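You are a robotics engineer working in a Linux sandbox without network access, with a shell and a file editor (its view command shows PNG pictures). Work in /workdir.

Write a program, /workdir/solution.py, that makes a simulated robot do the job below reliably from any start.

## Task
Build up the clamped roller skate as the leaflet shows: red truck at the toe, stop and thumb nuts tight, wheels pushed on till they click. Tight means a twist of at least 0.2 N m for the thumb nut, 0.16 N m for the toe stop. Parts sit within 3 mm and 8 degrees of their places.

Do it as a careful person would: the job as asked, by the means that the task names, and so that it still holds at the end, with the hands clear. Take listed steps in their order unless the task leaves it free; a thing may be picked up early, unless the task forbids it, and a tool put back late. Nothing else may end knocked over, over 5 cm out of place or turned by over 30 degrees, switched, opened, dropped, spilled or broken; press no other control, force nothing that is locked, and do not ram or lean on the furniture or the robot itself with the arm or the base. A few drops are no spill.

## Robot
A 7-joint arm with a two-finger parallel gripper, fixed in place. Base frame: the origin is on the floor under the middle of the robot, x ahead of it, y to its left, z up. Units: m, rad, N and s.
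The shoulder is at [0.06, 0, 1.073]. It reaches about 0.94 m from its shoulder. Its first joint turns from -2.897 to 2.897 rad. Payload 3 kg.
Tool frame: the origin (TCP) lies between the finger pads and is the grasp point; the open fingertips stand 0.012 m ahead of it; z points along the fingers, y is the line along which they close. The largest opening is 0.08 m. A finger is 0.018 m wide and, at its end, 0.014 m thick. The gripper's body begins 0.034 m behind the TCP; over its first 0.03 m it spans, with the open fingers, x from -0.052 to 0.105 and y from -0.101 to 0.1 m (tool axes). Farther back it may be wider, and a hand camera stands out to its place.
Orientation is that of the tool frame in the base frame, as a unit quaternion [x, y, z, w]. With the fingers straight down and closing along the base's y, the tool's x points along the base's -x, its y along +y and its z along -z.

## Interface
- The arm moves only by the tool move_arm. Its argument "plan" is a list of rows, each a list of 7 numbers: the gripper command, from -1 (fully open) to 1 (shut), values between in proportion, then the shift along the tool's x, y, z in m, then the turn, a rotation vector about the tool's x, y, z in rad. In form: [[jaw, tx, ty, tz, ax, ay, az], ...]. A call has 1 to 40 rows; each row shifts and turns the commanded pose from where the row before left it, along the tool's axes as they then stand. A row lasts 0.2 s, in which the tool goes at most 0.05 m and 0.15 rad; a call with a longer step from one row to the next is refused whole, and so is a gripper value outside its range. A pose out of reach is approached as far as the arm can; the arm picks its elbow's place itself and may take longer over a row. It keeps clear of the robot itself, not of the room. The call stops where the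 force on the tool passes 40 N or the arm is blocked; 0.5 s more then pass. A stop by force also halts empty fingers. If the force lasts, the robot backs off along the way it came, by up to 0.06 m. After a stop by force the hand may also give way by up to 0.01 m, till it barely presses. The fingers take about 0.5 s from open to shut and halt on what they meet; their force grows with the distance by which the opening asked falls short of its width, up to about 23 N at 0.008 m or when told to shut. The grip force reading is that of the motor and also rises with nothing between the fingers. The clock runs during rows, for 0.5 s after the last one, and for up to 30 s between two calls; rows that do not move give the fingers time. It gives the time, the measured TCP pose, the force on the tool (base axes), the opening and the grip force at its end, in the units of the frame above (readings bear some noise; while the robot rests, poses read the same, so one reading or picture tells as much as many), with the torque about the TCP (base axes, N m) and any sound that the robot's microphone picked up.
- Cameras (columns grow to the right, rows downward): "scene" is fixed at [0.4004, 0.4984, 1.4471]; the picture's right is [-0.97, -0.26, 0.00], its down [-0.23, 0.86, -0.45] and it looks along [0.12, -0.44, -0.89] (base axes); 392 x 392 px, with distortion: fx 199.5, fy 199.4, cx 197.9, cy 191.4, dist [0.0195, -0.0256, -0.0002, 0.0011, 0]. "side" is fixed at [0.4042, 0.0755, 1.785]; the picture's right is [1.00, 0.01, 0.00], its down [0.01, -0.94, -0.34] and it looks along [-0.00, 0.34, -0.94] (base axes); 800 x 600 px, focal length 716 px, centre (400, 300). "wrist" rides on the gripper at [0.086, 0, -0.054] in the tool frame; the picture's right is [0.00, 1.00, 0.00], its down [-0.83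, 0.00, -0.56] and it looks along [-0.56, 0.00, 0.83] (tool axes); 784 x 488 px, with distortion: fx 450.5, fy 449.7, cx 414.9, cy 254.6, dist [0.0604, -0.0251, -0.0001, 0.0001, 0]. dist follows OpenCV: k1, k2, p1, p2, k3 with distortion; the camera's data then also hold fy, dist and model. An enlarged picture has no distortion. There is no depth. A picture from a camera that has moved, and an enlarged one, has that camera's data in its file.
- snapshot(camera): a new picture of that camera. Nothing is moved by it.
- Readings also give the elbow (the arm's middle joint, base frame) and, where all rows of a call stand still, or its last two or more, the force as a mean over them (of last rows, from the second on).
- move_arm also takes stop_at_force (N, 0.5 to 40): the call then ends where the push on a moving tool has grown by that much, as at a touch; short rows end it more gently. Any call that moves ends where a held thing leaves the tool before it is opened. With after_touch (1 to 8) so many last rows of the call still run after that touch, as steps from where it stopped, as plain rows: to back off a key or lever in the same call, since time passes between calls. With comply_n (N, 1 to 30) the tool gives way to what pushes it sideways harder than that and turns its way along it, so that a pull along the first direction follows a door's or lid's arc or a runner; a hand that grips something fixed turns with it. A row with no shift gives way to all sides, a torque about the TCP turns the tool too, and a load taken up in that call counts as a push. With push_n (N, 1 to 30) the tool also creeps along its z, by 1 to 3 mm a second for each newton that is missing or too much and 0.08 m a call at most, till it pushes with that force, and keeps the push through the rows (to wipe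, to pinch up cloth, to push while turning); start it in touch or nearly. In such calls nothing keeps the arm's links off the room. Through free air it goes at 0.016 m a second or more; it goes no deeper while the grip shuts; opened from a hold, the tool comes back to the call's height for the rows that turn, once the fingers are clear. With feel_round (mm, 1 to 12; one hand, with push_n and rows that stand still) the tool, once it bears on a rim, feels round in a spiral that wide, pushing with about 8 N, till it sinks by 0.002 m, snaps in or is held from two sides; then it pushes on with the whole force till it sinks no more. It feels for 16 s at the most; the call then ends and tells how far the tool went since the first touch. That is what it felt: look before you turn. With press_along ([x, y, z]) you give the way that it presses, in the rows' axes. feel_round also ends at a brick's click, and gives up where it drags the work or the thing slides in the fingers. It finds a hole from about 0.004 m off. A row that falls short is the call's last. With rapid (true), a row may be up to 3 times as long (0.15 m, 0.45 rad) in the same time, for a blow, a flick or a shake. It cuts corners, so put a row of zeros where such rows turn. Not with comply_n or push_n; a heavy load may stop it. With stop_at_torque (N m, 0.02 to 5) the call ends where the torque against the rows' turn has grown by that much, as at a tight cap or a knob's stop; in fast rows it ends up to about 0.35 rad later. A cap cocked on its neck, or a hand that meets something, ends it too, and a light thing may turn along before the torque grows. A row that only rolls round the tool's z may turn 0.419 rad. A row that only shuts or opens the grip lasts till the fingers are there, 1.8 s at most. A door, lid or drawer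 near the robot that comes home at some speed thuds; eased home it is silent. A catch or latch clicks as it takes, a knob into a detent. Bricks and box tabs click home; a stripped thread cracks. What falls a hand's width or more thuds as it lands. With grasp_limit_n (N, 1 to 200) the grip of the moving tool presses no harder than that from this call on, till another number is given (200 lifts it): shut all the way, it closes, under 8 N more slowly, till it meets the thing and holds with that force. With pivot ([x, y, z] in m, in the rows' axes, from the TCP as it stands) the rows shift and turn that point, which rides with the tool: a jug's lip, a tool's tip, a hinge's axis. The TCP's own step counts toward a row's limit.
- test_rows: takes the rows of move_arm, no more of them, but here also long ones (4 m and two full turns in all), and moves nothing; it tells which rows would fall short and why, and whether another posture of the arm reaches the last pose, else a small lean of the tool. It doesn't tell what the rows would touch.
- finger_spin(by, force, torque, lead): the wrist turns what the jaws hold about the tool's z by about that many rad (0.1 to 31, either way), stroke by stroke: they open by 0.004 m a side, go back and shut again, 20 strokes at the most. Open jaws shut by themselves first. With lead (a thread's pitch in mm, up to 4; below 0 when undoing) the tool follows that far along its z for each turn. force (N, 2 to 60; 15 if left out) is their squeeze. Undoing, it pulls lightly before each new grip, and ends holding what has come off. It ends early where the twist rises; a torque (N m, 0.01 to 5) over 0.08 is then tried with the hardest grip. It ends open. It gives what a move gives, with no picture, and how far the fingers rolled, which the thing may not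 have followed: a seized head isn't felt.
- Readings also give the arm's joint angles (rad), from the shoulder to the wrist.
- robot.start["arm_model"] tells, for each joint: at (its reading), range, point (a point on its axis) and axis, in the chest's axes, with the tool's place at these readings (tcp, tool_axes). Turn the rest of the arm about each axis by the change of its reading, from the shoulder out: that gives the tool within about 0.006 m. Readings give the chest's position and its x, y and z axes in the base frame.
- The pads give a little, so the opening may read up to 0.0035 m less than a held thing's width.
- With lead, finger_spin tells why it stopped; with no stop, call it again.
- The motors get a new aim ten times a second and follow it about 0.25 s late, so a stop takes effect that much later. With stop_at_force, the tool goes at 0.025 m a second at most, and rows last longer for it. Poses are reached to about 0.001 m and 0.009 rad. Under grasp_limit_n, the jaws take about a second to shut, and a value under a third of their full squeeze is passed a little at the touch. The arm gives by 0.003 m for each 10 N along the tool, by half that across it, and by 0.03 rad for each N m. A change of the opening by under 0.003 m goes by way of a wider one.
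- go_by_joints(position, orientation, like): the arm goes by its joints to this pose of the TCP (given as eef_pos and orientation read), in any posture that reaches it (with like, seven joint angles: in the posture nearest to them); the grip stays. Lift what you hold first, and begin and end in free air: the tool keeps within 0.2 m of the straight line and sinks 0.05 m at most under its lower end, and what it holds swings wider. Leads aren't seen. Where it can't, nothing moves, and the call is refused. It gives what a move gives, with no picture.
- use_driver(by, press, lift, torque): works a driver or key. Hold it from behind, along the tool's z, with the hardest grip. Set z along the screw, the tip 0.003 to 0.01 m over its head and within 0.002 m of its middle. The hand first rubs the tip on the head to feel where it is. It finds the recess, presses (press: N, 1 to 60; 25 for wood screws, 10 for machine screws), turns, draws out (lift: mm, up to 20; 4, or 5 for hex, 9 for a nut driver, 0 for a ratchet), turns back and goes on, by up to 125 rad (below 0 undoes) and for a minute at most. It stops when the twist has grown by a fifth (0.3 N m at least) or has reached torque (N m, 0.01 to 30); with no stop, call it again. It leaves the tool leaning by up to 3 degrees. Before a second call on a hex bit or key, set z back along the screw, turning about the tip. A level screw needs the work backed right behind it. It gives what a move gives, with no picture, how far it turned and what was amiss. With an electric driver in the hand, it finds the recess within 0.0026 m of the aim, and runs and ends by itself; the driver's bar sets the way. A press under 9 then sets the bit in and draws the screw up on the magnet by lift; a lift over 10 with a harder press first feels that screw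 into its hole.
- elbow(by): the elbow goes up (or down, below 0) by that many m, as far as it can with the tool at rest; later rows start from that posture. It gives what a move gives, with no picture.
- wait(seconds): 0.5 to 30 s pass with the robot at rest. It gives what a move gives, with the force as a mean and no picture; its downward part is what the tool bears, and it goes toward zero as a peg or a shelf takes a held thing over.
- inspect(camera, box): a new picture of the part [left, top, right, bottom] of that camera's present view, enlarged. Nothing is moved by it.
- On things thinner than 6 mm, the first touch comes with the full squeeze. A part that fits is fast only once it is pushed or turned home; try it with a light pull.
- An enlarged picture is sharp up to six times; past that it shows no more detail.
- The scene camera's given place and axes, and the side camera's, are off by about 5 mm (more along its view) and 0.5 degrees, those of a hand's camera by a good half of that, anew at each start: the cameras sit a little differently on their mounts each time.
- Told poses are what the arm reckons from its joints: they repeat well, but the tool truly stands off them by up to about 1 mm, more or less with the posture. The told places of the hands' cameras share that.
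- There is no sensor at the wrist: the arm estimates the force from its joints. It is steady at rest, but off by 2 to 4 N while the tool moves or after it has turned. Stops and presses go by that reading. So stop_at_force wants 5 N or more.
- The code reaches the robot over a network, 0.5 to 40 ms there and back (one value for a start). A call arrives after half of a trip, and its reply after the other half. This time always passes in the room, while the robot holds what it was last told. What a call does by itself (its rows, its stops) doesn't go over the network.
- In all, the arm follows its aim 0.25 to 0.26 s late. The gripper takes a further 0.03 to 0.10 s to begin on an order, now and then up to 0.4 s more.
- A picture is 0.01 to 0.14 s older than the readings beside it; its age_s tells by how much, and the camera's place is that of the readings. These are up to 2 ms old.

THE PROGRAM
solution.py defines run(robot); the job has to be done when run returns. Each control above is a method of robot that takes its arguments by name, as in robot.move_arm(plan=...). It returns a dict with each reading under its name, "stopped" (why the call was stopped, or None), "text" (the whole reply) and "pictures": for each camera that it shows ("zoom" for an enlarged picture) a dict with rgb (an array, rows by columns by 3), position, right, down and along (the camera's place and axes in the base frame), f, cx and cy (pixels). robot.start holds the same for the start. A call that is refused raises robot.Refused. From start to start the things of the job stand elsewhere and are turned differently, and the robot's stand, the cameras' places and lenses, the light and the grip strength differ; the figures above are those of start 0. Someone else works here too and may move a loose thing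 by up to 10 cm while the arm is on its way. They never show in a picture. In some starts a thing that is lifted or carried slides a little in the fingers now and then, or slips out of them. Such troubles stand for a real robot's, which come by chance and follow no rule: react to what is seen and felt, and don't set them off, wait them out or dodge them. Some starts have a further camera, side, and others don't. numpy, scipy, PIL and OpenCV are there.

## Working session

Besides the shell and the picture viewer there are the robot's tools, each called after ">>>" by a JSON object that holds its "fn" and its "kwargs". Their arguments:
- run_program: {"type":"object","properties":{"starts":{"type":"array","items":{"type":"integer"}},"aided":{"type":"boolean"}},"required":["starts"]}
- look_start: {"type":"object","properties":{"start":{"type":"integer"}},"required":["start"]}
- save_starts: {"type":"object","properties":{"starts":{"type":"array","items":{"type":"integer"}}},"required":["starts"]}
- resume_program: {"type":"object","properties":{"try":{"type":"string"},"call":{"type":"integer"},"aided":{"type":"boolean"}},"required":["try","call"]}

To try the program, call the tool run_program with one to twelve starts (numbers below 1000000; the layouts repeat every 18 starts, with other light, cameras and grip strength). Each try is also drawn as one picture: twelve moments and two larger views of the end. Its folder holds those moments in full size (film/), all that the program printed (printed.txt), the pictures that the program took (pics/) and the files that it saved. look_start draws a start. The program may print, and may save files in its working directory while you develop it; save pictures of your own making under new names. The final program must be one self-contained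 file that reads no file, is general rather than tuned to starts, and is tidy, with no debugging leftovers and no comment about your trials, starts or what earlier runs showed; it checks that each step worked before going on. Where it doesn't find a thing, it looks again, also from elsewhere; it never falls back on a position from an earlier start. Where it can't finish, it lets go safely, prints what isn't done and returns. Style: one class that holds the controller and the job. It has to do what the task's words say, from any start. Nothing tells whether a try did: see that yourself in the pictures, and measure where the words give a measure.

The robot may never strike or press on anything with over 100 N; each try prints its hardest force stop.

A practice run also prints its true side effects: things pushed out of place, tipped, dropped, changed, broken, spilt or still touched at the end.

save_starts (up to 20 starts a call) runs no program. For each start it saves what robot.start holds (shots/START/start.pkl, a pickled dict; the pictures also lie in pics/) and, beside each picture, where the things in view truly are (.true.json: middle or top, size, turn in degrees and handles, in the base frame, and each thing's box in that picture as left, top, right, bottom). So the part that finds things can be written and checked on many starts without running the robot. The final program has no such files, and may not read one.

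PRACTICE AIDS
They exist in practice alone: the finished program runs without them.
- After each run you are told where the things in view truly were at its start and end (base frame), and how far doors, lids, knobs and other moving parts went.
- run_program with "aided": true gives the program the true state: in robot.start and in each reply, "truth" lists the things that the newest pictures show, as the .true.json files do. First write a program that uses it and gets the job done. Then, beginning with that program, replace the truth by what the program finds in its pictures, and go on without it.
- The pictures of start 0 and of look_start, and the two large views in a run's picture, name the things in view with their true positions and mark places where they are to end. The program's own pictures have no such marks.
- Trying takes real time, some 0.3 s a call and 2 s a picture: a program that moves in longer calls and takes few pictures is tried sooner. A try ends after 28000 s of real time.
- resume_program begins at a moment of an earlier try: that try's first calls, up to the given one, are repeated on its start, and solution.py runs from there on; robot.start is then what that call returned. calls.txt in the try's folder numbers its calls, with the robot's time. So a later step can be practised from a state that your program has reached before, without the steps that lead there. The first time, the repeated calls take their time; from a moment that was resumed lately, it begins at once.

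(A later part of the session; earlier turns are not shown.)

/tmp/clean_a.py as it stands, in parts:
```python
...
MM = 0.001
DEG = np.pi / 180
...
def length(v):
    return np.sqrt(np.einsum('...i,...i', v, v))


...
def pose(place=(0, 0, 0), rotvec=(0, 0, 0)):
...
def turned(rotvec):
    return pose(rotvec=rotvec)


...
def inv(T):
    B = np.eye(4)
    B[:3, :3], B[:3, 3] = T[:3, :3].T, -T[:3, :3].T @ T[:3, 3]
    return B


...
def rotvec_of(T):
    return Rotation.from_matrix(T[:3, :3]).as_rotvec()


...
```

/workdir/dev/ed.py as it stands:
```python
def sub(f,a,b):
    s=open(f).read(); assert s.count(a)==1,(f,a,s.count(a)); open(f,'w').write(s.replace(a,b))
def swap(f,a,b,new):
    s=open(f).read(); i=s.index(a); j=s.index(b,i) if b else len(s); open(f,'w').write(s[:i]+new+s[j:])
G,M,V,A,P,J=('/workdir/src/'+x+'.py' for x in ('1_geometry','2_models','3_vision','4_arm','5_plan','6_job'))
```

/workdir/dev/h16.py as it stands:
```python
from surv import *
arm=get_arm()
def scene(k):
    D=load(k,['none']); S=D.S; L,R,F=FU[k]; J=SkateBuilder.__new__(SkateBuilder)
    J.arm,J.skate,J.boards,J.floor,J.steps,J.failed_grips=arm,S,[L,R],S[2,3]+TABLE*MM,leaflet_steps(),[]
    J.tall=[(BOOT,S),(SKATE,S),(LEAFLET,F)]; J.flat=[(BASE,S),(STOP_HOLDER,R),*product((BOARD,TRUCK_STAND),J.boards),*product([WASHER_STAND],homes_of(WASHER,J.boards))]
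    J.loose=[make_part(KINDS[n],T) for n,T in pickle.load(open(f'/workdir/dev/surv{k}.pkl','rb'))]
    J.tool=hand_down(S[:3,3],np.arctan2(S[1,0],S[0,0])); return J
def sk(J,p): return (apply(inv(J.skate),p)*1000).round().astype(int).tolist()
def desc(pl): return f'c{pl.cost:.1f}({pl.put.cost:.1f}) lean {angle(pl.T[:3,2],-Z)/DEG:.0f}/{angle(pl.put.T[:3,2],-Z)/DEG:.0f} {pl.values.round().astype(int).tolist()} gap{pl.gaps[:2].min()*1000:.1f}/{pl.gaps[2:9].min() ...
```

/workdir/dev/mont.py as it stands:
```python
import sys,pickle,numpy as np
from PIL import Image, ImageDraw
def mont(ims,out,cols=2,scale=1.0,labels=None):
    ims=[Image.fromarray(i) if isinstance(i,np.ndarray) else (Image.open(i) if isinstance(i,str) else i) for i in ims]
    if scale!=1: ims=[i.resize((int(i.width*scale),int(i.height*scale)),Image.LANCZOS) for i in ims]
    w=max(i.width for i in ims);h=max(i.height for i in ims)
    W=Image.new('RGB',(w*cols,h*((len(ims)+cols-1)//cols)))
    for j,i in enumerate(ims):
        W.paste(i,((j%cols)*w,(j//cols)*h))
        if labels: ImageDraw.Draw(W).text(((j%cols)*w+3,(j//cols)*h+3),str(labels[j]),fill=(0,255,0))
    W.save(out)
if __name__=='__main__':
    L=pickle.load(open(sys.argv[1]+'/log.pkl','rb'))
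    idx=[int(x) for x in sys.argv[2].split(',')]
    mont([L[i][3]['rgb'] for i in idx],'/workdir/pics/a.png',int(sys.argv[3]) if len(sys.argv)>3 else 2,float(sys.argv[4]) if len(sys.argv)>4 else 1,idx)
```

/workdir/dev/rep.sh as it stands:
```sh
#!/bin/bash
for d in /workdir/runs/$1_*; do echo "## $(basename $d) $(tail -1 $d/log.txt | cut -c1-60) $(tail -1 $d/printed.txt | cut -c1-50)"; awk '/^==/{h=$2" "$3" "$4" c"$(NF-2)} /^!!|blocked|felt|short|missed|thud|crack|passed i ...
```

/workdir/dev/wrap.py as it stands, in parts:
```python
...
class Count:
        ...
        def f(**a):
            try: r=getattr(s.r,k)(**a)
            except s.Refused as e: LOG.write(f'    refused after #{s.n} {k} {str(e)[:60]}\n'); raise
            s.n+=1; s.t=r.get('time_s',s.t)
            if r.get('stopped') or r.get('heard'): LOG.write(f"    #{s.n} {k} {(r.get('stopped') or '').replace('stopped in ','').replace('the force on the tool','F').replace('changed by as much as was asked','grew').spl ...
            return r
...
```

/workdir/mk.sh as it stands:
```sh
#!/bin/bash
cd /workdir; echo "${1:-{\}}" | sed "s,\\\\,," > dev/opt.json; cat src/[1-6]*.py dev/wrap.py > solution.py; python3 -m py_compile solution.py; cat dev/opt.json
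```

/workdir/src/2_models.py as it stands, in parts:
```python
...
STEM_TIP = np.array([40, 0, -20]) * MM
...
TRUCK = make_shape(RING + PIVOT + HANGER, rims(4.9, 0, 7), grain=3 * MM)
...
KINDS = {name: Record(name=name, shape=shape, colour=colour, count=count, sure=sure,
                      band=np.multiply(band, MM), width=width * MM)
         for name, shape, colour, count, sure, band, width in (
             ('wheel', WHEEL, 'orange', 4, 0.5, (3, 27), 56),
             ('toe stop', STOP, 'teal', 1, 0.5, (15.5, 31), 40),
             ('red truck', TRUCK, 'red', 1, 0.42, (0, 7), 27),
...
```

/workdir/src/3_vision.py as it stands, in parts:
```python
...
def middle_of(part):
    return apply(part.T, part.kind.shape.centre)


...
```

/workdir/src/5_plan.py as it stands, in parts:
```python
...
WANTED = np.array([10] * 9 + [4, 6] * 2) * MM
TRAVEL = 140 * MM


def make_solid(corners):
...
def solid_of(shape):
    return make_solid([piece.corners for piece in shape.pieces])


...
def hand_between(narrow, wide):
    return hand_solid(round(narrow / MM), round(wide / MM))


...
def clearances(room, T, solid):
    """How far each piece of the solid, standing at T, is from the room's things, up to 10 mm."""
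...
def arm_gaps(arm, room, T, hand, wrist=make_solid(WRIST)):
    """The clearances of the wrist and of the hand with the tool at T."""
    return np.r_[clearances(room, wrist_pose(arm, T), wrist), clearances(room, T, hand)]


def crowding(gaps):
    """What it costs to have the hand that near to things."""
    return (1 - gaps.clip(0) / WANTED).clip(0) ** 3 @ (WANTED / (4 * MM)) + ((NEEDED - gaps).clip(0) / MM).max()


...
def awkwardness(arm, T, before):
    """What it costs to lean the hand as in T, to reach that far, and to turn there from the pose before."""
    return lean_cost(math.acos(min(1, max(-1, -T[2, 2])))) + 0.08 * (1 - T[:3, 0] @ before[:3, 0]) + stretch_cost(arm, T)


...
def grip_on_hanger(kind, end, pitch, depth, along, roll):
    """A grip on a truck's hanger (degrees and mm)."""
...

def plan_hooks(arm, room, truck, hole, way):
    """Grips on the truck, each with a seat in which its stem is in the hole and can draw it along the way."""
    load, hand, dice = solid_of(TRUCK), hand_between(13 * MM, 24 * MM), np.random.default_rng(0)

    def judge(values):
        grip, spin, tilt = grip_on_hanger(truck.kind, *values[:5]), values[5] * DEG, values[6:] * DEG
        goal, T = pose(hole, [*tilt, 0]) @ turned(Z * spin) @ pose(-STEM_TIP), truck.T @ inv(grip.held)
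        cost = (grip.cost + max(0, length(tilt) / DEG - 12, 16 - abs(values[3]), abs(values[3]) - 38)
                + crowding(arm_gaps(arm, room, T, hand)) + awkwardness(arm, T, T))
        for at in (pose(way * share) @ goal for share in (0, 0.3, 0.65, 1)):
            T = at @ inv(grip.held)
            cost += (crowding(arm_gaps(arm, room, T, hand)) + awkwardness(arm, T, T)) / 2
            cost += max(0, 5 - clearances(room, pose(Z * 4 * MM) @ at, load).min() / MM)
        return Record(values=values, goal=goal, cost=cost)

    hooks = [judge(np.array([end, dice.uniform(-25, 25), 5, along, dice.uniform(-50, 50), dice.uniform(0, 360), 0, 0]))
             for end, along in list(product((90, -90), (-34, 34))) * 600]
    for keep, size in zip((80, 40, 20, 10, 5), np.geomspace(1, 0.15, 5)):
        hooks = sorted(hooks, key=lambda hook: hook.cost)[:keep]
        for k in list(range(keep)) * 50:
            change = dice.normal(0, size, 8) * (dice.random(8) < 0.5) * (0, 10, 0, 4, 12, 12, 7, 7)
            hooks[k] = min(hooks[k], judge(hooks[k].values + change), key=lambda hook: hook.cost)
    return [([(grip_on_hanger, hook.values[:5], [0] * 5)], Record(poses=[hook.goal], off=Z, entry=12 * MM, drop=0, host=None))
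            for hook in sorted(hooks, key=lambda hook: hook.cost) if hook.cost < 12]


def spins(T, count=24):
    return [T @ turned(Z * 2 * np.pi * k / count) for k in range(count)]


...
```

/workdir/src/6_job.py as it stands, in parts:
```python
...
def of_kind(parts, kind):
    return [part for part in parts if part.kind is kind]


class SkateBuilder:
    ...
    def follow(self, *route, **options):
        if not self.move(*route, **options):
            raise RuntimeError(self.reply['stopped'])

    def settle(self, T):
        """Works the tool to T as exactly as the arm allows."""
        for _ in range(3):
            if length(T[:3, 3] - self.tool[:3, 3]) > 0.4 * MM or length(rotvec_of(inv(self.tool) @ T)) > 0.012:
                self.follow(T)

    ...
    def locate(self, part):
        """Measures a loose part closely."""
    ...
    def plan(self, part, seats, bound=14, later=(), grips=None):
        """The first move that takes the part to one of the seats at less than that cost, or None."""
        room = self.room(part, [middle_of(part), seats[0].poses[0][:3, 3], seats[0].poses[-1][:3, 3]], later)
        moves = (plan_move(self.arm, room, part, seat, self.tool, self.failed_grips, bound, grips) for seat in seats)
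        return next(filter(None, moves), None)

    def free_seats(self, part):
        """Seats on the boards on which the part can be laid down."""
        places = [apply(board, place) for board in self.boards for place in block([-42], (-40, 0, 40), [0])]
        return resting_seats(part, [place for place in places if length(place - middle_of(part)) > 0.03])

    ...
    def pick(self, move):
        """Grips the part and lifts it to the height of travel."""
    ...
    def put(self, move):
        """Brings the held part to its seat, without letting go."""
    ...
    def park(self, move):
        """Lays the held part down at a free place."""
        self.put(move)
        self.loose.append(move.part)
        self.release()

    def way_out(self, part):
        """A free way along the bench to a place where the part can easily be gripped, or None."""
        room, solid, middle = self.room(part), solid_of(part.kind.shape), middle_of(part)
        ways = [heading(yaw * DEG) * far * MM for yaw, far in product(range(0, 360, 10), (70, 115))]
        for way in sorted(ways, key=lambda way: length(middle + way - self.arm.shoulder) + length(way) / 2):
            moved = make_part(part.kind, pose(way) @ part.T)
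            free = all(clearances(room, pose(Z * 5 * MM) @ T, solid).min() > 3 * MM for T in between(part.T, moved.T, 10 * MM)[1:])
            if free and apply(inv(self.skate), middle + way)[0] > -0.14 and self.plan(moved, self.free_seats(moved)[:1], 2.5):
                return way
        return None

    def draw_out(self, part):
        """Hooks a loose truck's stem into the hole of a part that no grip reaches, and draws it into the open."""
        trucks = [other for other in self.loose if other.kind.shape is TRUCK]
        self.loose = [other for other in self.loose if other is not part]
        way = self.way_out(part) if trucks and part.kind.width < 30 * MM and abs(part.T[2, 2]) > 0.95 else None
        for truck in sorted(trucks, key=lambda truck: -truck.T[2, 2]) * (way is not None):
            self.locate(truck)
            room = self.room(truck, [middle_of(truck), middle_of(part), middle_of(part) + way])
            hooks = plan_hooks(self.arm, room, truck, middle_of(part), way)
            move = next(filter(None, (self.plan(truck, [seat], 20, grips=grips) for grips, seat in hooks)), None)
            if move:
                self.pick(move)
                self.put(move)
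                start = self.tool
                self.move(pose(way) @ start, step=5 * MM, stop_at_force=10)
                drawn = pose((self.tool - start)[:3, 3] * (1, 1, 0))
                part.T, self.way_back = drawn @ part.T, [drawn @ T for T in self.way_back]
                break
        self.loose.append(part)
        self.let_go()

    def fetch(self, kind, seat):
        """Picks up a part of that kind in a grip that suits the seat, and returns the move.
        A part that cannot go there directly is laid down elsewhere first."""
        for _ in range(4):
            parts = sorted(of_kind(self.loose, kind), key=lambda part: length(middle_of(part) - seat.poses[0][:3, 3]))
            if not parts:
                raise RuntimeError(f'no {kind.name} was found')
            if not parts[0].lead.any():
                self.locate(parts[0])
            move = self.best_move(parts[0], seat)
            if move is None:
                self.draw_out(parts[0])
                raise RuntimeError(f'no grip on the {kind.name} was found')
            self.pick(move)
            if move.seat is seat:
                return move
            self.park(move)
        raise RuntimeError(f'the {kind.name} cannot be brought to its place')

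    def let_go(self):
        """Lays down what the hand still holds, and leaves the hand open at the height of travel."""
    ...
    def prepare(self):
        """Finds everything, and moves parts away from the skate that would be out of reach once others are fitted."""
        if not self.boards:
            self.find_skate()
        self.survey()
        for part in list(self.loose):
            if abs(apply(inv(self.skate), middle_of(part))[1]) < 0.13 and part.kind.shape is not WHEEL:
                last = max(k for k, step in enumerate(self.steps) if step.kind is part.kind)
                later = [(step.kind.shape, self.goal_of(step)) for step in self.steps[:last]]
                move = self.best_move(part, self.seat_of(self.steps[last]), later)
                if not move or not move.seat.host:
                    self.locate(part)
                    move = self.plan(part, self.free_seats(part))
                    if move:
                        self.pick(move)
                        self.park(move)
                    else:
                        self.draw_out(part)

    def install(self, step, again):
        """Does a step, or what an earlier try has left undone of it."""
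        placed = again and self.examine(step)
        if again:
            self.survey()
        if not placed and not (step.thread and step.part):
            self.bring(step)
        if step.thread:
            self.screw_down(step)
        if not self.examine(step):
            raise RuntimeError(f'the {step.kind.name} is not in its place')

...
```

```bash
cd /workdir; python3 - <<'E'
import sys; sys.path.insert(0,'dev')
from ed import *
swap(P,"def plan_hooks","def spins(",'''def plan_hook(arm, room, kind, end, side, hole, way):
    """A grip near one end of a truck's hanger, with the truck's pose in which its stem is in the hole.
    The stem can be brought there just above the way, and draw the hole along it."""
    load, hand, dice = solid_of(TRUCK), hand_between(13 * MM, 16 * MM), np.random.default_rng(0)

    def judge(values, bound=np.inf):
        pitch, along, roll, spin, *tilt = values
        grip = end, pitch, 5, side * min(along, 37), roll
        goal = pose(hole, np.array([*tilt, 0]) * DEG) @ turned(Z * spin * DEG) @ pose(-STEM_TIP)
        back = inv(grip_on_hanger(kind, *grip).held)
        cost = abs(roll) / 100 + max(0, abs(pitch) - 25, 18 - along, along - 37, math.hypot(*tilt) - 13)
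        cost += awkwardness(arm, goal @ back, goal @ back)
        for shift in (0 * way, HOVER, 0.25 * way + HOVER, 0.6 * way, way):
            if cost < bound:
                cost += crowding(arm_gaps(arm, room, pose(shift) @ goal @ back, hand))
                cost += max(0, 4 - clearances(room, pose(shift + Z * 3 * MM) @ goal, load).min() / MM)
        return Record(values=values, grips=[(grip_on_hanger, grip, [0] * 5)], goal=goal, cost=cost)

    hooks = [judge(values, 60) for values in dice.uniform((-25, 33, -50, 0, -9, -9), (25, 37, 50, 360, 9, 9), (500, 6))]
    for keep, size in zip((24, 12, 6, 3, 2), np.geomspace(1, 0.15, 5)):
        hooks = sorted(hooks, key=lambda hook: hook.cost)[:keep]
        for k in list(range(keep)) * 50:
            change = dice.normal(0, size, 6) * (dice.random(6) < 0.5) * (10, 3, 12, 12, 7, 7)
            hooks[k] = min(hooks[k], judge(hooks[k].values + change, hooks[k].cost), key=lambda hook: hook.cost)
    return min(hooks, key=lambda hook: hook.cost)


''')
sub(P,"TRAVEL = 140 * MM\n","TRAVEL = 140 * MM\nHOVER = 11 * MM * Z\n")
sub(J,"product(range(0, 360, 10), (70, 115))","product(range(0, 360, 10), (60, 90))")
sub(J,"self.free_seats(moved)[:1], 2.5)","self.free_seats(moved)[:1], 4.5)")
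E
cat > dev/t16.py <<'E'
from h16 import *
J=scene(16); part=min(of_kind(J.loose,KINDS['yellow cushion']),key=lambda p:length(np.array(sk(J,middle_of(p)))[:2]-(166,-28)))
J.loose=[p for p in J.loose if p is not part]; t=time.time()
way=J.way_out(part); print(sk(J,middle_of(part)+way),round(time.time()-t),flush=True)
truck=[p for p in J.loose if p.kind.shape is TRUCK][int(sys.argv[1])]; T0=truck.T; print(truck.kind.name)
room=J.room(truck,[middle_of(part),middle_of(part)+way])
for end,side in product((90,-90),(1,-1)):
    h=plan_hook(J.arm,room,truck.kind,end,side,middle_of(part),way); seat=Record(poses=[pose(way+HOVER)@h.goal],off=Z,entry=0,drop=0,host=None)
    truck.T=T0; m=J.plan(truck,[seat],20,grips=h.grips); held=grip_on_hanger(truck.kind,*h.grips[0][1]).held
    print(round(time.time()-t),round(h.cost,1),np.round(h.grips[0][1]),rotvec_of(inv(J.skate)@h.goal)/DEG,desc(m),[round(arm_gaps(arm,room,pose(way*s+Z*z)@h.goal@inv(held),hand_between(.013,.016)).min()*1000) for s,z in ((0,0),(.15,0),(.3,0),(.5,0),(1,0),(0,.011),(.15,.011),(1,.04),(1,.08))],flush=True)
    if h.cost<6:
      for s in J.free_seats(truck):
        truck.T=T0; pk=J.plan(truck,[s])
        if pk: truck.T=pk.put.goal; print('   parked',sk(J,middle_of(truck)),round(pk.cost,1),desc(J.plan(truck,[seat],20,grips=h.grips)),flush=True)
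E
(timeout 570 python3 dev/t16.py 0 > /tmp/m0 2>&1 & timeout 570 python3 dev/t16.py 1 > /tmp/m1 2>&1; wait); cat /tmp/m0 /tmp/m1
```

```text
[189, 59, -124] 9
red truck
26 25.4 [ 90. -25.   5.  37. -21.] [ -6.623  11.479 -10.455] NONE [2, 0, 2, 1, -3, -3, 2, 10, 10]
41 8.4 [ 90.   4.   5. -37.  26.] [ -2.028  15.295 141.522] NONE [3, 4, 4, 2, 2, 1, 8, 10, 10]
54 7.6 [-90.   3.   5.  37.  33.] [ -7.378  11.734 -42.44 ] NONE [3, 7, 6, 4, 2, 2, 10, 10, 10]
70 20.8 [-90.  -9.   5. -31. -12.] [ -6.045  12.982 155.348] NONE [4, 0, -1, -2, -2, 2, 4, 9, 10]
[189, 59, -124] 13
silver truck
30 23.9 [ 90. -28.   5.  37. -29.] [  2.569  15.558 -16.89 ] NONE [2, 0, -2, -1, -2, 0, 1, 10, 10]
45 4.1 [ 90.  21.   5. -36.  24.] [ -3.596  10.187 156.448] NONE [4, 7, 5, 5, 4, 3, 10, 10, 10]
   parked [-43, 245, -106] 1.2 NONE
   parked [-43, 165, -87] 1.6 NONE
86 6.8 [-90.   9.   5.  37.  18.] [ -8.276  -3.111 -42.606] NONE [2, 7, 7, 5, 3, 1, 10, 10, 10]
101 17.9 [-90. -20.   5. -37. -18.] [ -2.186  -7.682 156.43 ] NONE [3, 2, 0, -3, 1, 1, 5, 10, 10]
```

```bash
cd /workdir; sed -i 's/product(range(0, 360, 10), (60, 90))/product(range(0, 360, 10), (60, 95))/; s/self.free_seats(moved)\[:1\], 4.5)/self.free_seats(moved)[:1], 6)/' src/6_job.py; cat >> dev/h16.py <<'E'
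import h as _h
_old=_h.cheapest; LOGS=[]
def _ch(options,*stages,bound=np.inf):
    log={}
    def wrap(f):
        def g(o):
            c=f(o); log.setdefault(f.__name__,[]).append(c); return c
        return g
    r=_old(options,*[(wrap(f),n) for f,n in stages],bound=bound)
    if r is None: LOGS.append({k:(len(v),round(float(min(v)),1)) for k,v in log.items()})
    return r
_h.cheapest=_ch
def why():
    r=LOGS[-2:]; LOGS.clear(); return r
E
sed -i 's/desc(m),\[round/desc(m),why(),[round/; s/grips=h.grips)),flush/grips=h.grips)),why(),flush/; s/product((90,-90),(1,-1))/((90,-1),(-90,1))/; s/h.cost<6/h.cost<7/' dev/t16.py; (timeout 570 python3 dev/t16.py 0 > /tmp/m0 2>&1 & timeout 570 python3 dev/t16.py 1 > /tmp/m1 2>&1; wait); cat /tmp/m0 /tmp/m1
```

```text
[158, 67, -124] 6
red truck
20 7.1 [ 90.  15.   5. -37.  11.] [ -7.708   3.91  157.28 ] NONE [{'gauge': (160, 6.4)}, {}] [2, 3, 9, 9, 2, 3, 3, 10, 10]
33 3.3 [-90. -20.   5.  37.  25.] [  -6.617   -9.966 -101.794] NONE [{'gauge': (1, 5.8), 'in_reach': (1, 5.8), 'improve': (1, inf)}] [5, 6, 7, 6, 10, 4, 9, 10, 10]
   parked [-43, 245, -106] 2.1 NONE [{'gauge': (1, 11.8), 'in_reach': (1, inf)}]
   parked [-43, 165, -87] 1.5 c4.5(0.9) lean 23/41 [-90, -20, 5, 37, 25, 7, 0] gap10.0/2.1/9.1 []
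   parked [-43, 205, -93] 6.0 NONE [{'find_drop': (47, inf)}, {}]
[158, 67, -124] 5
silver truck
17 2.0 [ 90.  25.   5. -35.  32.] [ 14.489   4.868 165.317] NONE [{'gauge': (160, 6.4)}, {}] [5, 6, 10, 10, 9, 5, 8, 10, 10]
   parked [-43, 245, -106] 1.2 c3.3(0.8) lean 26/37 [90, 25, 5, -35, 32, 7, 0] gap10.0/10.0/8.2 []
   parked [-43, 165, -87] 1.6 NONE [{}]
61 2.4 [-90.  25.   5.  37.  22.] [ -9.28    8.483 -17.253] NONE [{'gauge': (114, 4.5), 'in_reach': (30, 4.5), 'improve': (30, 4.3), 'find_put': (29, inf)}, {'gauge': (1, 4.5), 'in_reach': (1, 4.5), 'improve': (1, inf)}] [5, 6, 8, 10, 7, 4, 8, 10, 10]
   parked [-43, 245, -106] 1.2 NONE [{'gauge': (1, 9.5), 'in_reach': (1, inf)}]
   parked [-43, 165, -87] 1.6 c3.3(0.7) lean 28/38 [-90, 25, 5, 37, 22, 7, 0] gap10.0/10.0/9.4 []
```

```bash
cd /workdir; python3 - <<'E'
import sys; sys.path.insert(0,'dev')
from ed import *
swap(J,"    def draw_out","    def fetch",'''    def draw_out(self, part):
        """Draws a part that no grip reaches into the open, with the stem of a loose truck hooked into its hole."""
        trucks, hole = [other for other in self.loose if other.kind.shape is TRUCK], middle_of(part)
        way = self.way_out(part) if trucks and part.kind.width < 30 * MM and abs(part.T[2, 2]) > 0.95 else None
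        if way is None:
            return
        truck = min(trucks, key=lambda truck: length(middle_of(truck) - hole - way))
        self.loose = [other for other in self.loose if other is not part]
        room = self.room(truck, [hole, hole + way])
        hooks = [plan_hook(self.arm, room, truck.kind, end, side, hole, way) for end, side in product((90, -90), (1, -1))]
        self.log('hooks', [round(hook.cost, 1) for hook in hooks])
        self.loose.append(part)
        hook, move = self.fetch_hook(truck, sorted((hook for hook in hooks if hook.cost < 6), key=lambda hook: hook.cost))
        self.put(move)
        T = hook.goal @ inv(move.grip.held)
        self.follow(pose(HOVER) @ T, step=5 * MM, stop_at_force=12)
        self.settle(pose(HOVER) @ T)
        self.move(T, step=1.5 * MM, stop_at_force=8)
        self.log('hooked', (self.tool - T)[2, 3])
        self.move(pose(way) @ self.tool, step=5 * MM, stop_at_force=12)
        part.T = pose(way) @ part.T
        self.let_go()
        self.locate(part)

    def fetch_hook(self, truck, hooks):
        """Picks the truck up for one of the hooks, if need be after laying it down in another attitude."""
        for attitude in range(4 * bool(hooks)):
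            self.locate(truck)
            for hook in hooks:
                move = self.plan(truck, [hook.seat], 20, grips=hook.grips)
                if move:
                    self.pick(move)
                    return hook, move
            self.shift(truck, self.free_seats(truck)[attitude:])
        raise RuntimeError(f'the {truck.kind.name} cannot serve as a hook')

    def shift(self, part, seats):
        """Lays a loose part on one of the seats, and tells whether there was a way to."""
        move = self.plan(part, seats)
        if move:
            self.pick(move)
            self.park(move)
        return bool(move)

''')
swap(J,"                    move = self.plan(part, self.free_seats(part))\n                    if move:","    def install","""                    if not self.shift(part, self.free_seats(part)):
                        self.draw_out(part)

""")
sub(P,"""        return Record(values=values, grips=[(grip_on_hanger, grip, [0] * 5)], goal=goal, cost=cost)
""","""        return Record(values=values, grips=[(grip_on_hanger, grip, [0] * 5)], goal=goal, cost=cost,
                      seat=Record(poses=[pose(way + HOVER) @ goal], off=Z, entry=0, drop=0, host=None))
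""")
E
./mk.sh
```

```text
{}
```

>>> {"fn": "run_program", "kwargs": {"starts": [5416,5415,5410,5412,5414,5417]}}

```text
start 5416: the program crashed; ended at 104 s after 45 calls; force stops 0; side effects: none; picture: runs/024_start5416/film.png
truly, at the start (base frame, m): cushion washer middle [0.577, 0.396, 0.76], turned -45.0 degrees; blue barrel cushion middle [0.688, 0.49, 0.752], turned -173.0 degrees; silver skate truck middle [0.592, 0.489, 0.771], turned -45.0 degrees; yellow cone cushion middle [0.283, 0.435, 0.746], turned 107.0 degrees; cushion washer middle [0.538, 0.435, 0.76], turned -45.0 degrees; cushion washer middle [0.765, 0.176, 0.76], turned -45.0 degrees; blue barrel cushion middle [0.599, 0.322, 0.746], turned -174.0 degrees; red skate truck middle [0.858, 0.19, 0.771], turned -45.0 degrees; yellow cone cushion middle [0.802, 0.37, 0.746], turned -75.0 degrees; cushion washer middle [0.803, 0.137, 0.76], turned -45.0 degrees; thumb nut middle [0.525, 0.599, 0.748], turned 179.0 degrees; skate wheel middle [0.406, 0.36, 0.776], turned 45.0 degrees; skate wheel middle [0.463, 0.303, 0.776], turned 45.0 degrees; thumb nut middle [0.821, -0.026, 0.748], turned -84.0 degrees; skate wheel middle [0.671, 0.063, 0.776], turned 45.0 degrees; skate wheel middle [0.727, 0.006, 0.776], turned 45.0 degrees
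truly, at the end (base frame, m): cushion washer middle [0.577, 0.396, 0.76], turned -45.0 degrees; blue barrel cushion middle [0.688, 0.49, 0.752], turned -173.0 degrees; silver skate truck middle [0.592, 0.489, 0.771], turned -45.0 degrees; yellow cone cushion middle [0.283, 0.435, 0.746], turned 107.0 degrees; cushion washer middle [0.538, 0.435, 0.76], turned -45.0 degrees; cushion washer middle [0.765, 0.176, 0.76], turned -45.0 degrees; blue barrel cushion middle [0.599, 0.322, 0.746], turned -174.0 degrees; red skate truck middle [0.858, 0.19, 0.771], turned -45.0 degrees; yellow cone cushion middle [0.802, 0.37, 0.746], turned -75.0 degrees; cushion washer middle [0.803, 0.137, 0.76], turned -45.0 degrees; thumb nut middle [0.525, 0.599, 0.748], turned 179.0 degrees; skate wheel middle [0.406, 0.36, 0.776], turned 45.0 degrees; skate wheel middle [0.463, 0.303, 0.776], turned 45.0 degrees; thumb nut middle [0.821, -0.026, 0.748], turned -84.0 degrees; skate wheel middle [0.671, 0.063, 0.776], turned 45.0 degrees; skate wheel middle [0.727, 0.006, 0.776], turned 45.0 degrees
Traceback (most recent call last):
  File "solution.py", line 1832, in run
    try: J.build()
         ~~~~~~~^^
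  File "solution.py", line 1760, in build
    self.attempt('looking round', lambda again: self.prepare())
    ~~~~~~~~~~~~^^^^^^^^^^^^^^^^^^^^^^^^^^^^^^^^^^^^^^^^^^^^^^^
  File "solution.py", line 1752, in attempt
    action(n > 0)
    ~~~~~~^^^^^^^
  File "solution.py", line 1760, in <lambda>
    self.attempt('looking round', lambda again: self.prepare())
                                                ~~~~~~~~~~~~^^
  File "solution.py", line 1688, in prepare
    self.draw_out(part)
    ~~~~~~~~~~~~~^^^^^^
  File "solution.py", line 1593, in draw_out
    self.log('hooks', [round(hook.cost, 1) for hook in hooks])
    ~~~~~~~~^^^^^^^^^^^^^^^^^^^^^^^^^^^^^^^^^^^^^^^^^^^^^^^^^^
  File "solution.py", line 1805, in log
    V,shape,fit,D=a; V=V if isinstance(V,list) else [V]; s.k+=1
    ^^^^^^^^^^^^^
ValueError: not enough values to unpack (expected 4, got 1)

start 5415: the program ran to its end; ended at 1871 s after 799 calls; force stops 0; side effects: none; picture: runs/024_start5415/film.png
truly, at the start (base frame, m): cushion washer middle [0.585, 0.206, 0.76], turned -42.0 degrees; blue barrel cushion middle [0.386, 0.267, 0.746], turned 63.0 degrees; silver skate truck middle [0.744, 0.239, 0.754], turned 127.0 degrees; yellow cone cushion middle [0.807, 0.176, 0.746], turned 114.0 degrees; cushion washer middle [0.545, 0.243, 0.76], turned -42.0 degrees; cushion washer middle [0.773, -0.031, 0.76], turned -48.0 degrees; blue barrel cushion middle [0.491, 0.015, 0.746], turned -55.0 degrees; red skate truck middle [0.867, -0.021, 0.771], turned -48.0 degrees; cushion washer middle [0.81, -0.072, 0.76], turned -48.0 degrees; thumb nut middle [0.48, 0.249, 0.756], turned -36.0 degrees; skate wheel middle [0.417, 0.161, 0.776], turned 48.0 degrees; skate wheel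 middle [0.476, 0.108, 0.776], turned 48.0 degrees; thumb nut middle [0.861, -0.224, 0.748], turned -55.0 degrees; skate wheel middle [0.675, -0.14, 0.776], turned 42.0 degrees; skate wheel middle [0.729, -0.2, 0.776], turned 42.0 degrees; toe stop middle [0.91, -0.151, 0.757], turned -118.0 degrees
truly, at the end (base frame, m): cushion washer middle [0.632, 0.026, 0.882], turned -41.0 degrees; blue barrel cushion middle [0.632, 0.026, 0.89], turned 61.0 degrees; silver skate truck middle [0.62, 0.015, 0.9], turned 133.0 degrees; yellow cone cushion middle [0.698, 0.093, 0.909], turned 101.0 degrees; cushion washer middle [0.633, 0.027, 0.918], turned -110.0 degrees; cushion washer middle [0.698, 0.094, 0.882], turned -48.0 degrees; blue barrel cushion middle [0.699, 0.093, 0.89], turned -57.0 degrees; red skate truck middle [0.71, 0.105, 0.9], turned -44.0 degrees; yellow cone cushion middle [0.633, 0.027, 0.909], turned -175.0 degrees; cushion washer middle [0.698, 0.093, 0.918], turned -44.0 degrees; thumb nut middle [0.699, 0.093, 0.928], turned -36.0 degrees; skate wheel middle [0.575, 0.048, 0.914], turned -137.0 degrees; skate wheel middle [0.678, 0.152, 0.914], turned 46.0 degrees; thumb nut middle [0.632, 0.027, 0.928], turned -73.0 degrees; skate wheel middle [0.757, 0.074, 0.914], turned 46.0 degrees; skate wheel middle [0.651, -0.033, 0.914], turned 43.0 degrees
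toe stop: the toe stop is no longer where it was
washer at the toe: the held thing left the tool; the commanded pose is now the measured one
thumb nut at the toe: stopped in row 11: the held thing left the tool; the commanded pose is now the measured one
The skate is built up.

start 5410: the program ran to its end; ended at 1649 s after 712 calls; force stops 0; side effects: none; picture: runs/024_start5410/film.png
truly, at the start (base frame, m): cushion washer middle [0.463, 0.416, 0.76], turned -49.0 degrees; blue barrel cushion middle [0.391, 0.494, 0.754], turned -73.0 degrees; silver skate truck middle [0.535, 0.469, 0.762], turned -64.0 degrees; yellow cone cushion middle [0.49, 0.329, 0.746], turned 178.0 degrees; cushion washer middle [0.427, 0.458, 0.76], turned -49.0 degrees; cushion washer middle [0.732, 0.147, 0.76], turned -41.0 degrees; blue barrel cushion middle [0.773, -0.001, 0.754], turned 151.0 degrees; red skate truck middle [0.774, 0.312, 0.754], turned -81.0 degrees; yellow cone cushion middle [0.456, 0.278, 0.746], turned -128.0 degrees; cushion washer middle [0.773, 0.111, 0.76], turned -41.0 degrees; thumb nut middle [0.359, 0.463, 0.756], turned 141.0 degrees; skate wheel middle [0.291, 0.392, 0.776], turned 41.0 degrees; skate wheel middle [0.343, 0.332, 0.776], turned 41.0 degrees; thumb nut middle [0.734, 0.075, 0.756], turned -126.0 degrees; skate wheel middle [0.647, 0.027, 0.776], turned 49.0 degrees; skate wheel middle [0.707, -0.026, 0.776], turned 49.0 degrees
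truly, at the end (base frame, m): cushion washer middle [0.561, 0.239, 0.882], turned -14.0 degrees; blue barrel cushion middle [0.628, 0.306, 0.89], turned -76.0 degrees; silver skate truck middle [0.55, 0.227, 0.9], turned 134.0 degrees; yellow cone cushion middle [0.627, 0.305, 0.909], turned 122.0 degrees; cushion washer middle [0.562, 0.239, 0.918], turned -46.0 degrees; cushion washer middle [0.628, 0.305, 0.882], turned -34.0 degrees; blue barrel cushion middle [0.562, 0.239, 0.89], turned 143.0 degrees; red skate truck middle [0.64, 0.317, 0.9], turned -46.0 degrees; yellow cone cushion middle [0.562, 0.239, 0.909], turned 161.0 degrees; cushion washer middle [0.627, 0.305, 0.918], turned -56.0 degrees; thumb nut middle [0.561, 0.239, 0.928], turned 131.0 degrees; skate wheel middle [0.504, 0.259, 0.914], turned -136.0 degrees; skate wheel middle [0.609, 0.365, 0.914], turned 44.0 degrees; thumb nut middle [0.628, 0.305, 0.928], turned 174.0 degrees; skate wheel middle [0.686, 0.285, 0.914], turned 43.0 degrees; skate wheel middle [0.581, 0.18, 0.914], turned 44.0 degrees
yellow cushion at the heel: the held thing left the tool; the commanded pose is now the measured one
The skate is built up.

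start 5412: the program ran to its end; ended at 1654 s after 749 calls; force stops 0; side effects: none; picture: runs/024_start5412/film.png
truly, at the start (base frame, m): cushion washer middle [0.123, 0.466, 0.76], turned -1.0 degrees; blue barrel cushion middle [0.153, 0.58, 0.754], turned 172.0 degrees; silver skate truck middle [0.069, 0.543, 0.771], turned -1.0 degrees; yellow cone cushion middle [0.175, 0.513, 0.746], turned -19.0 degrees; cushion washer middle [0.068, 0.467, 0.76], turned -1.0 degrees; cushion washer middle [0.407, 0.476, 0.76], turned 2.0 degrees; blue barrel cushion middle [0.641, 0.404, 0.746], turned 157.0 degrees; red skate truck middle [0.448, 0.637, 0.757], turned 167.0 degrees; yellow cone cushion middle [0.214, 0.416, 0.754], turned -144.0 degrees; cushion washer middle [0.462, 0.479, 0.76], turned 2.0 degrees; thumb nut middle [-0.009, 0.427, 0.756], turned 48.0 degrees; skate wheel middle [0.025, 0.322, 0.776], turned 89.0 degrees; skate wheel middle [0.105, 0.32, 0.776], turned 89.0 degrees; thumb nut middle [0.544, 0.403, 0.756], turned -104.0 degrees; skate wheel middle [0.428, 0.331, 0.776], turned 92.0 degrees; skate wheel middle [0.508, 0.334, 0.776], turned 92.0 degrees
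truly, at the end (base frame, m): cushion washer middle [0.278, 0.416, 0.882], turned -20.0 degrees; blue barrel cushion middle [0.278, 0.51, 0.89], turned -176.0 degrees; silver skate truck middle [0.279, 0.4, 0.9], turned 179.0 degrees; yellow cone cushion middle [0.278, 0.416, 0.909], turned 55.0 degrees; cushion washer middle [0.278, 0.416, 0.918], turned -2.0 degrees; cushion washer middle [0.278, 0.51, 0.882], turned -12.0 degrees; blue barrel cushion middle [0.279, 0.415, 0.89], turned 159.0 degrees; red skate truck middle [0.278, 0.526, 0.9], turned -1.0 degrees; yellow cone cushion middle [0.278, 0.509, 0.909], turned -89.0 degrees; cushion washer middle [0.278, 0.509, 0.918], turned 53.0 degrees; thumb nut middle [0.278, 0.416, 0.928], turned 36.0 degrees; skate wheel middle [0.223, 0.39, 0.914], turned 89.0 degrees; skate wheel middle [0.223, 0.538, 0.914], turned 89.0 degrees; thumb nut middle [0.278, 0.51, 0.928], turned -135.0 degrees; skate wheel middle [0.334, 0.537, 0.914], turned 89.0 degrees; skate wheel middle [0.334, 0.388, 0.914], turned 89.0 degrees
wheel on the silver truck: the arm cannot get there
wheel on the silver truck: the arm cannot get there
wheel on the silver truck: the arm cannot get there
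The skate is built up.

start 5414: the program ran to its end; ended at 1532 s after 662 calls; force stops 0; side effects: none; picture: runs/024_start5414/film.png
truly, at the start (base frame, m): cushion washer middle [0.654, 0.063, 0.76], turned -87.0 degrees; blue barrel cushion middle [0.771, -0.165, 0.746], turned -171.0 degrees; silver skate truck middle [0.767, 0.003, 0.754], turned -175.0 degrees; yellow cone cushion middle [0.429, -0.05, 0.746], turned -50.0 degrees; cushion washer middle [0.652, 0.118, 0.76], turned -87.0 degrees; cushion washer middle [0.629, -0.273, 0.76], turned -90.0 degrees; blue barrel cushion middle [0.431, -0.17, 0.746], turned 98.0 degrees; red skate truck middle [0.705, -0.328, 0.771], turned -90.0 degrees; yellow cone cushion middle [0.779, -0.45, 0.746], turned 84.0 degrees; cushion washer middle [0.629, -0.328, 0.76], turned -90.0 degrees; thumb nut middle [0.585, 0.171, 0.756], turned -87.0 degrees; skate wheel middle [0.504, 0.152, 0.776], turned 3.0 degrees; skate wheel middle [0.508, 0.072, 0.776], turned 3.0 degrees; thumb nut middle [0.484, -0.487, 0.748], turned -91.0 degrees; skate wheel middle [0.483, -0.288, 0.776], turned 0.0 degrees; skate wheel middle [0.483, -0.368, 0.776], turned 0.0 degrees
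truly, at the end (base frame, m): cushion washer middle [0.566, -0.128, 0.882], turned -88.0 degrees; blue barrel cushion middle [0.66, -0.128, 0.89], turned -171.0 degrees; silver skate truck middle [0.55, -0.128, 0.9], turned 89.0 degrees; yellow cone cushion middle [0.659, -0.128, 0.909], turned 11.0 degrees; cushion washer middle [0.566, -0.128, 0.918], turned -135.0 degrees; cushion washer middle [0.66, -0.128, 0.882], turned -106.0 degrees; blue barrel cushion middle [0.566, -0.129, 0.89], turned -178.0 degrees; red skate truck middle [0.676, -0.127, 0.9], turned -90.0 degrees; yellow cone cushion middle [0.567, -0.128, 0.909], turned 79.0 degrees; cushion washer middle [0.659, -0.128, 0.918], turned -152.0 degrees; thumb nut middle [0.66, -0.128, 0.928], turned -101.0 degrees; skate wheel middle [0.54, -0.073, 0.914], turned 179.0 degrees; skate wheel middle [0.688, -0.072, 0.914], turned 0.0 degrees; thumb nut middle [0.566, -0.128, 0.928], turned -105.0 degrees; skate wheel middle [0.687, -0.183, 0.914], turned -1.0 degrees; skate wheel middle [0.538, -0.184, 0.914], turned 179.0 degrees
The skate is built up.

start 5417: the program ran to its end; ended at 1796 s after 722 calls; force stops 0; side effects: none; picture: runs/024_start5417/film.png
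truly, at the start (base frame, m): cushion washer middle [0.24, 0.464, 0.76], turned -3.0 degrees; blue barrel cushion middle [0.449, 0.464, 0.752], turned -117.0 degrees; silver skate truck middle [0.259, 0.538, 0.762], turned 176.0 degrees; yellow cone cushion middle [0.322, 0.389, 0.754], turned -112.0 degrees; cushion washer middle [0.185, 0.467, 0.76], turned -3.0 degrees; cushion washer middle [0.528, 0.488, 0.76], turned 0.0 degrees; blue barrel cushion middle [0.312, 0.296, 0.746], turned -75.0 degrees; red skate truck middle [0.448, 0.618, 0.754], turned -140.0 degrees; yellow cone cushion middle [0.422, 0.293, 0.746], turned -122.0 degrees; cushion washer middle [0.583, 0.488, 0.76], turned 0.0 degrees; thumb nut middle [0.049, 0.323, 0.748], turned -172.0 degrees; skate wheel middle [0.137, 0.323, 0.776], turned 87.0 degrees; skate wheel middle [0.217, 0.319, 0.776], turned 87.0 degrees; thumb nut middle [0.678, 0.392, 0.751], turned -80.0 degrees; skate wheel middle [0.543, 0.342, 0.776], turned 90.0 degrees; skate wheel middle [0.623, 0.342, 0.776], turned 90.0 degrees
truly, at the end (base frame, m): cushion washer middle [0.379, 0.51, 0.882], turned 0.0 degrees; blue barrel cushion middle [0.378, 0.509, 0.89], turned -127.0 degrees; silver skate truck middle [0.378, 0.399, 0.9], turned 178.0 degrees; yellow cone cushion middle [0.378, 0.509, 0.909], turned -156.0 degrees; cushion washer middle [0.378, 0.509, 0.918], turned -52.0 degrees; cushion washer middle [0.379, 0.416, 0.882], turned -1.0 degrees; blue barrel cushion middle [0.378, 0.415, 0.89], turned -78.0 degrees; red skate truck middle [0.378, 0.526, 0.9], turned 0.0 degrees; yellow cone cushion middle [0.379, 0.416, 0.909], turned -179.0 degrees; cushion washer middle [0.378, 0.416, 0.918], turned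 -6.0 degrees; thumb nut middle [0.378, 0.416, 0.928], turned 151.0 degrees; skate wheel middle [0.323, 0.39, 0.914], turned -92.0 degrees; skate wheel middle [0.322, 0.537, 0.914], turned 90.0 degrees; thumb nut middle [0.378, 0.51, 0.928], turned -99.0 degrees; skate wheel middle [0.433, 0.537, 0.914], turned -90.0 degrees; skate wheel middle [0.433, 0.387, 0.914], turned 88.0 degrees
silver truck at the heel: stopped in row 8: the held thing left the tool; the commanded pose is now the measured one
yellow cushion at the heel: the yellow cushion is no longer where it was
The skate is built up.
```

```bash
cd /workdir; sed -i "s/self.log('hooks', \[round(hook.cost, 1) for hook in hooks\])/self.log('hooks', *(str(round(hook.cost, 1)) for hook in hooks))/" src/6_job.py; bash dev/rep.sh 024 16 | cut -c1-120; awk '/== 15/,/end call/' runs/024_start5412/log.txt | cut -c1-130 | head -90
```

```text
## 024_start5410 end call 712 t=1649 cpu=117 The skate is built up.
= 0 toe stop c29
  pick toe stop at [  38. -352. -110.] t96 park c0.7 lean 12/21 [15, -105, 0, 0, 7, 0]
= 8 yellow cushion c336
    #351 move_arm  thud
!! #352 the held thing left the tool; the commanded pose is now the measured o
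## 024_start5412 end call 737 t=1654 cpu=120 The skate is built up.
= 16 wheel on c622
    refused after #626 go_by_joints it found no way there; nothing moved
    refused after #627 go_by_joints it found no way there; nothing moved
    refused after #628 go_by_joints it found no way there; nothing moved
    refused after #629 go_by_joints it found no way there; nothing moved
!! #629 the arm cannot get there
= 16 wheel on c629
    refused after #652 go_by_joints it found no way there; nothing moved
    refused after #653 go_by_joints it found no way there; nothing moved
    refused after #654 go_by_joints it found no way there; nothing moved
    refused after #655 go_by_joints it found no way there; nothing moved
!! #655 the arm cannot get there
= 16 wheel on c655
    refused after #678 go_by_joints it found no way there; nothing moved
    refused after #679 go_by_joints it found no way there; nothing moved
    refused after #680 go_by_joints it found no way there; nothing moved
## 024_start5414 end call 662 t=1532 cpu=96 The skate is built up.
= 3 blue cushion c149
  blocked 45.0 46.5
  felt 0.0 1.7
## 024_start5415 end call 799 t=1871 cpu=182 The skate is built up.
  survey 17+0 in 27 calls; low: silv[52, 519, -92]0.41
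  pick yellow cushion at [ 167.  -66. -122.] t0 park c2.7 lean 0/0 [215, 0, 7, 3, 8, -2]
= 0 toe stop c68
!! #76 the toe stop is no longer where it was
= 0 toe stop c77
  survey 17+0 in 15 calls; low: toe [23, -323, -111]0.51
= 4 blue cushion c239
  blocked 45.1 46.5
  felt 0.3 0.9
= 9 washer at c409
    #424 go_by_joints the held thing left the tool thud, thud
!! #424 the held thing left the tool; the commanded pose is now the measured o
= 11 thumb nut c523
!! #538 stopped in row 11: the held thing left the tool; the commanded pose is
= 11 thumb nut c541
  survey 6+11 in 15 calls; low: whee[-99, 165, -95]0.53
## 024_start5416   001 locate CONE s0.56 c0.94 d[-0.6  0.3 -0.2] r1 ValueError: not enough values to unpack (expected 
  survey 17+0 in 27 calls; low: whee[-145, -233, -96]0.51 wash[261, -513, -109]0.58
## 024_start5417 end call 722 t=1796 cpu=166 The skate is built up.
= 6 silver truck c246
!! #258 stopped in row 8: the held thing left the tool; the commanded pose is 
= 8 yellow cushion c351
!! #359 the yellow cushion is no longer where it was
== 15 wheel on the silver truck call 585 t=1404 cpu=103
  078 locate WHEEL s0.76 c0.82 d[ 0.1  0.2 -0. ] r0
  pick wheel at [-128. -230.  -93.] t90 c0.3 lean 1/1 [271, 90, 0, 0, 8, 0]
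  079 pregrasp WHEEL s0.88 c0.00 d[-0.3  0.1  0.1] r[0. 0. 0.]
  gap 54.7 of 56.0
  080 inhand WHEEL s0.76 c0.00 d[-0.2 -0.  -0.3] r[0.2 0.4 0. ]
  081 host TRUCK s0.49 c0.00 d[-0.6  0.5  0.1] r[ 0.2 -0.4 -1.2]
    #613 move_arm  snap
  entered -0.1 0.0
    #614 move_arm row 7: F grew 
  push -0.2 True
  082 check WHEEL s0.73 c0.84 d[ 0.  -0.8  0. ] r[0.6 1.4 0.2]
== 16 wheel on the silver truck call 622 t=1471 cpu=107
    refused after #626 go_by_joints it found no way there; nothing moved
    refused after #627 go_by_joints it found no way there; nothing moved
    refused after #628 go_by_joints it found no way there; nothing moved
    refused after #629 go_by_joints it found no way there; nothing moved
!! #629 the arm cannot get there
== 16 wheel on the silver truck call 629 t=1484 cpu=108
  083 check WHEEL s0.14 c0.00 d[-0.1  0.1  0.7] r[0.2 0.2 0.1]
  survey 1+16 in 15 calls; low: 
    refused after #652 go_by_joints it found no way there; nothing moved
    refused after #653 go_by_joints it found no way there; nothing moved
    refused after #654 go_by_joints it found no way there; nothing moved
    refused after #655 go_by_joints it found no way there; nothing moved
!! #655 the arm cannot get there
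== 16 wheel on the silver truck call 655 t=1523 cpu=111
  084 check WHEEL s0.13 c0.00 d[0.  0.5 3.8] r[ 0.2  0.  -0. ]
  survey 1+16 in 15 calls; low: 
    refused after #678 go_by_joints it found no way there; nothing moved
    refused after #679 go_by_joints it found no way there; nothing moved
    refused after #680 go_by_joints it found no way there; nothing moved
    refused after #681 go_by_joints it found no way there; nothing moved
!! #681 the arm cannot get there
== 16 wheel on the silver truck call 681 t=1564 cpu=113
  085 check WHEEL s0.13 c0.00 d[-0.2 -0.   1. ] r[ 1.3 -0.3  0.2]
  survey 1+16 in 15 calls; low: 
  086 locate WHEEL s0.68 c0.85 d[-0.4 -0.3  0.4] r0
  pick wheel at [-142.  254.  -93.] t90 c0.4 lean 3/1 [240, -90, 0, 0, 7, 0]
  087 pregrasp WHEEL s0.84 c0.00 d[0.6 0.9 0.1] r[0. 0. 0.]
  gap 54.7 of 56.0
  088 inhand WHEEL s0.78 c0.00 d[-0.3  0.6  0.6] r[ 0.2 -0.1  0. ]
  089 host TRUCK s0.00 c0.00 d[0. 0. 0.] r[0. 0. 0.]
    #728 move_arm  snap
  entered 0.7 0.0
    #729 move_arm row 6: F grew 
  push 0.4 True
  090 check WHEEL s0.84 c0.80 d[0.5 0.2 0.2] r[-0.1  0.7 -0.3]
end call 737 t=1654 cpu=120
```

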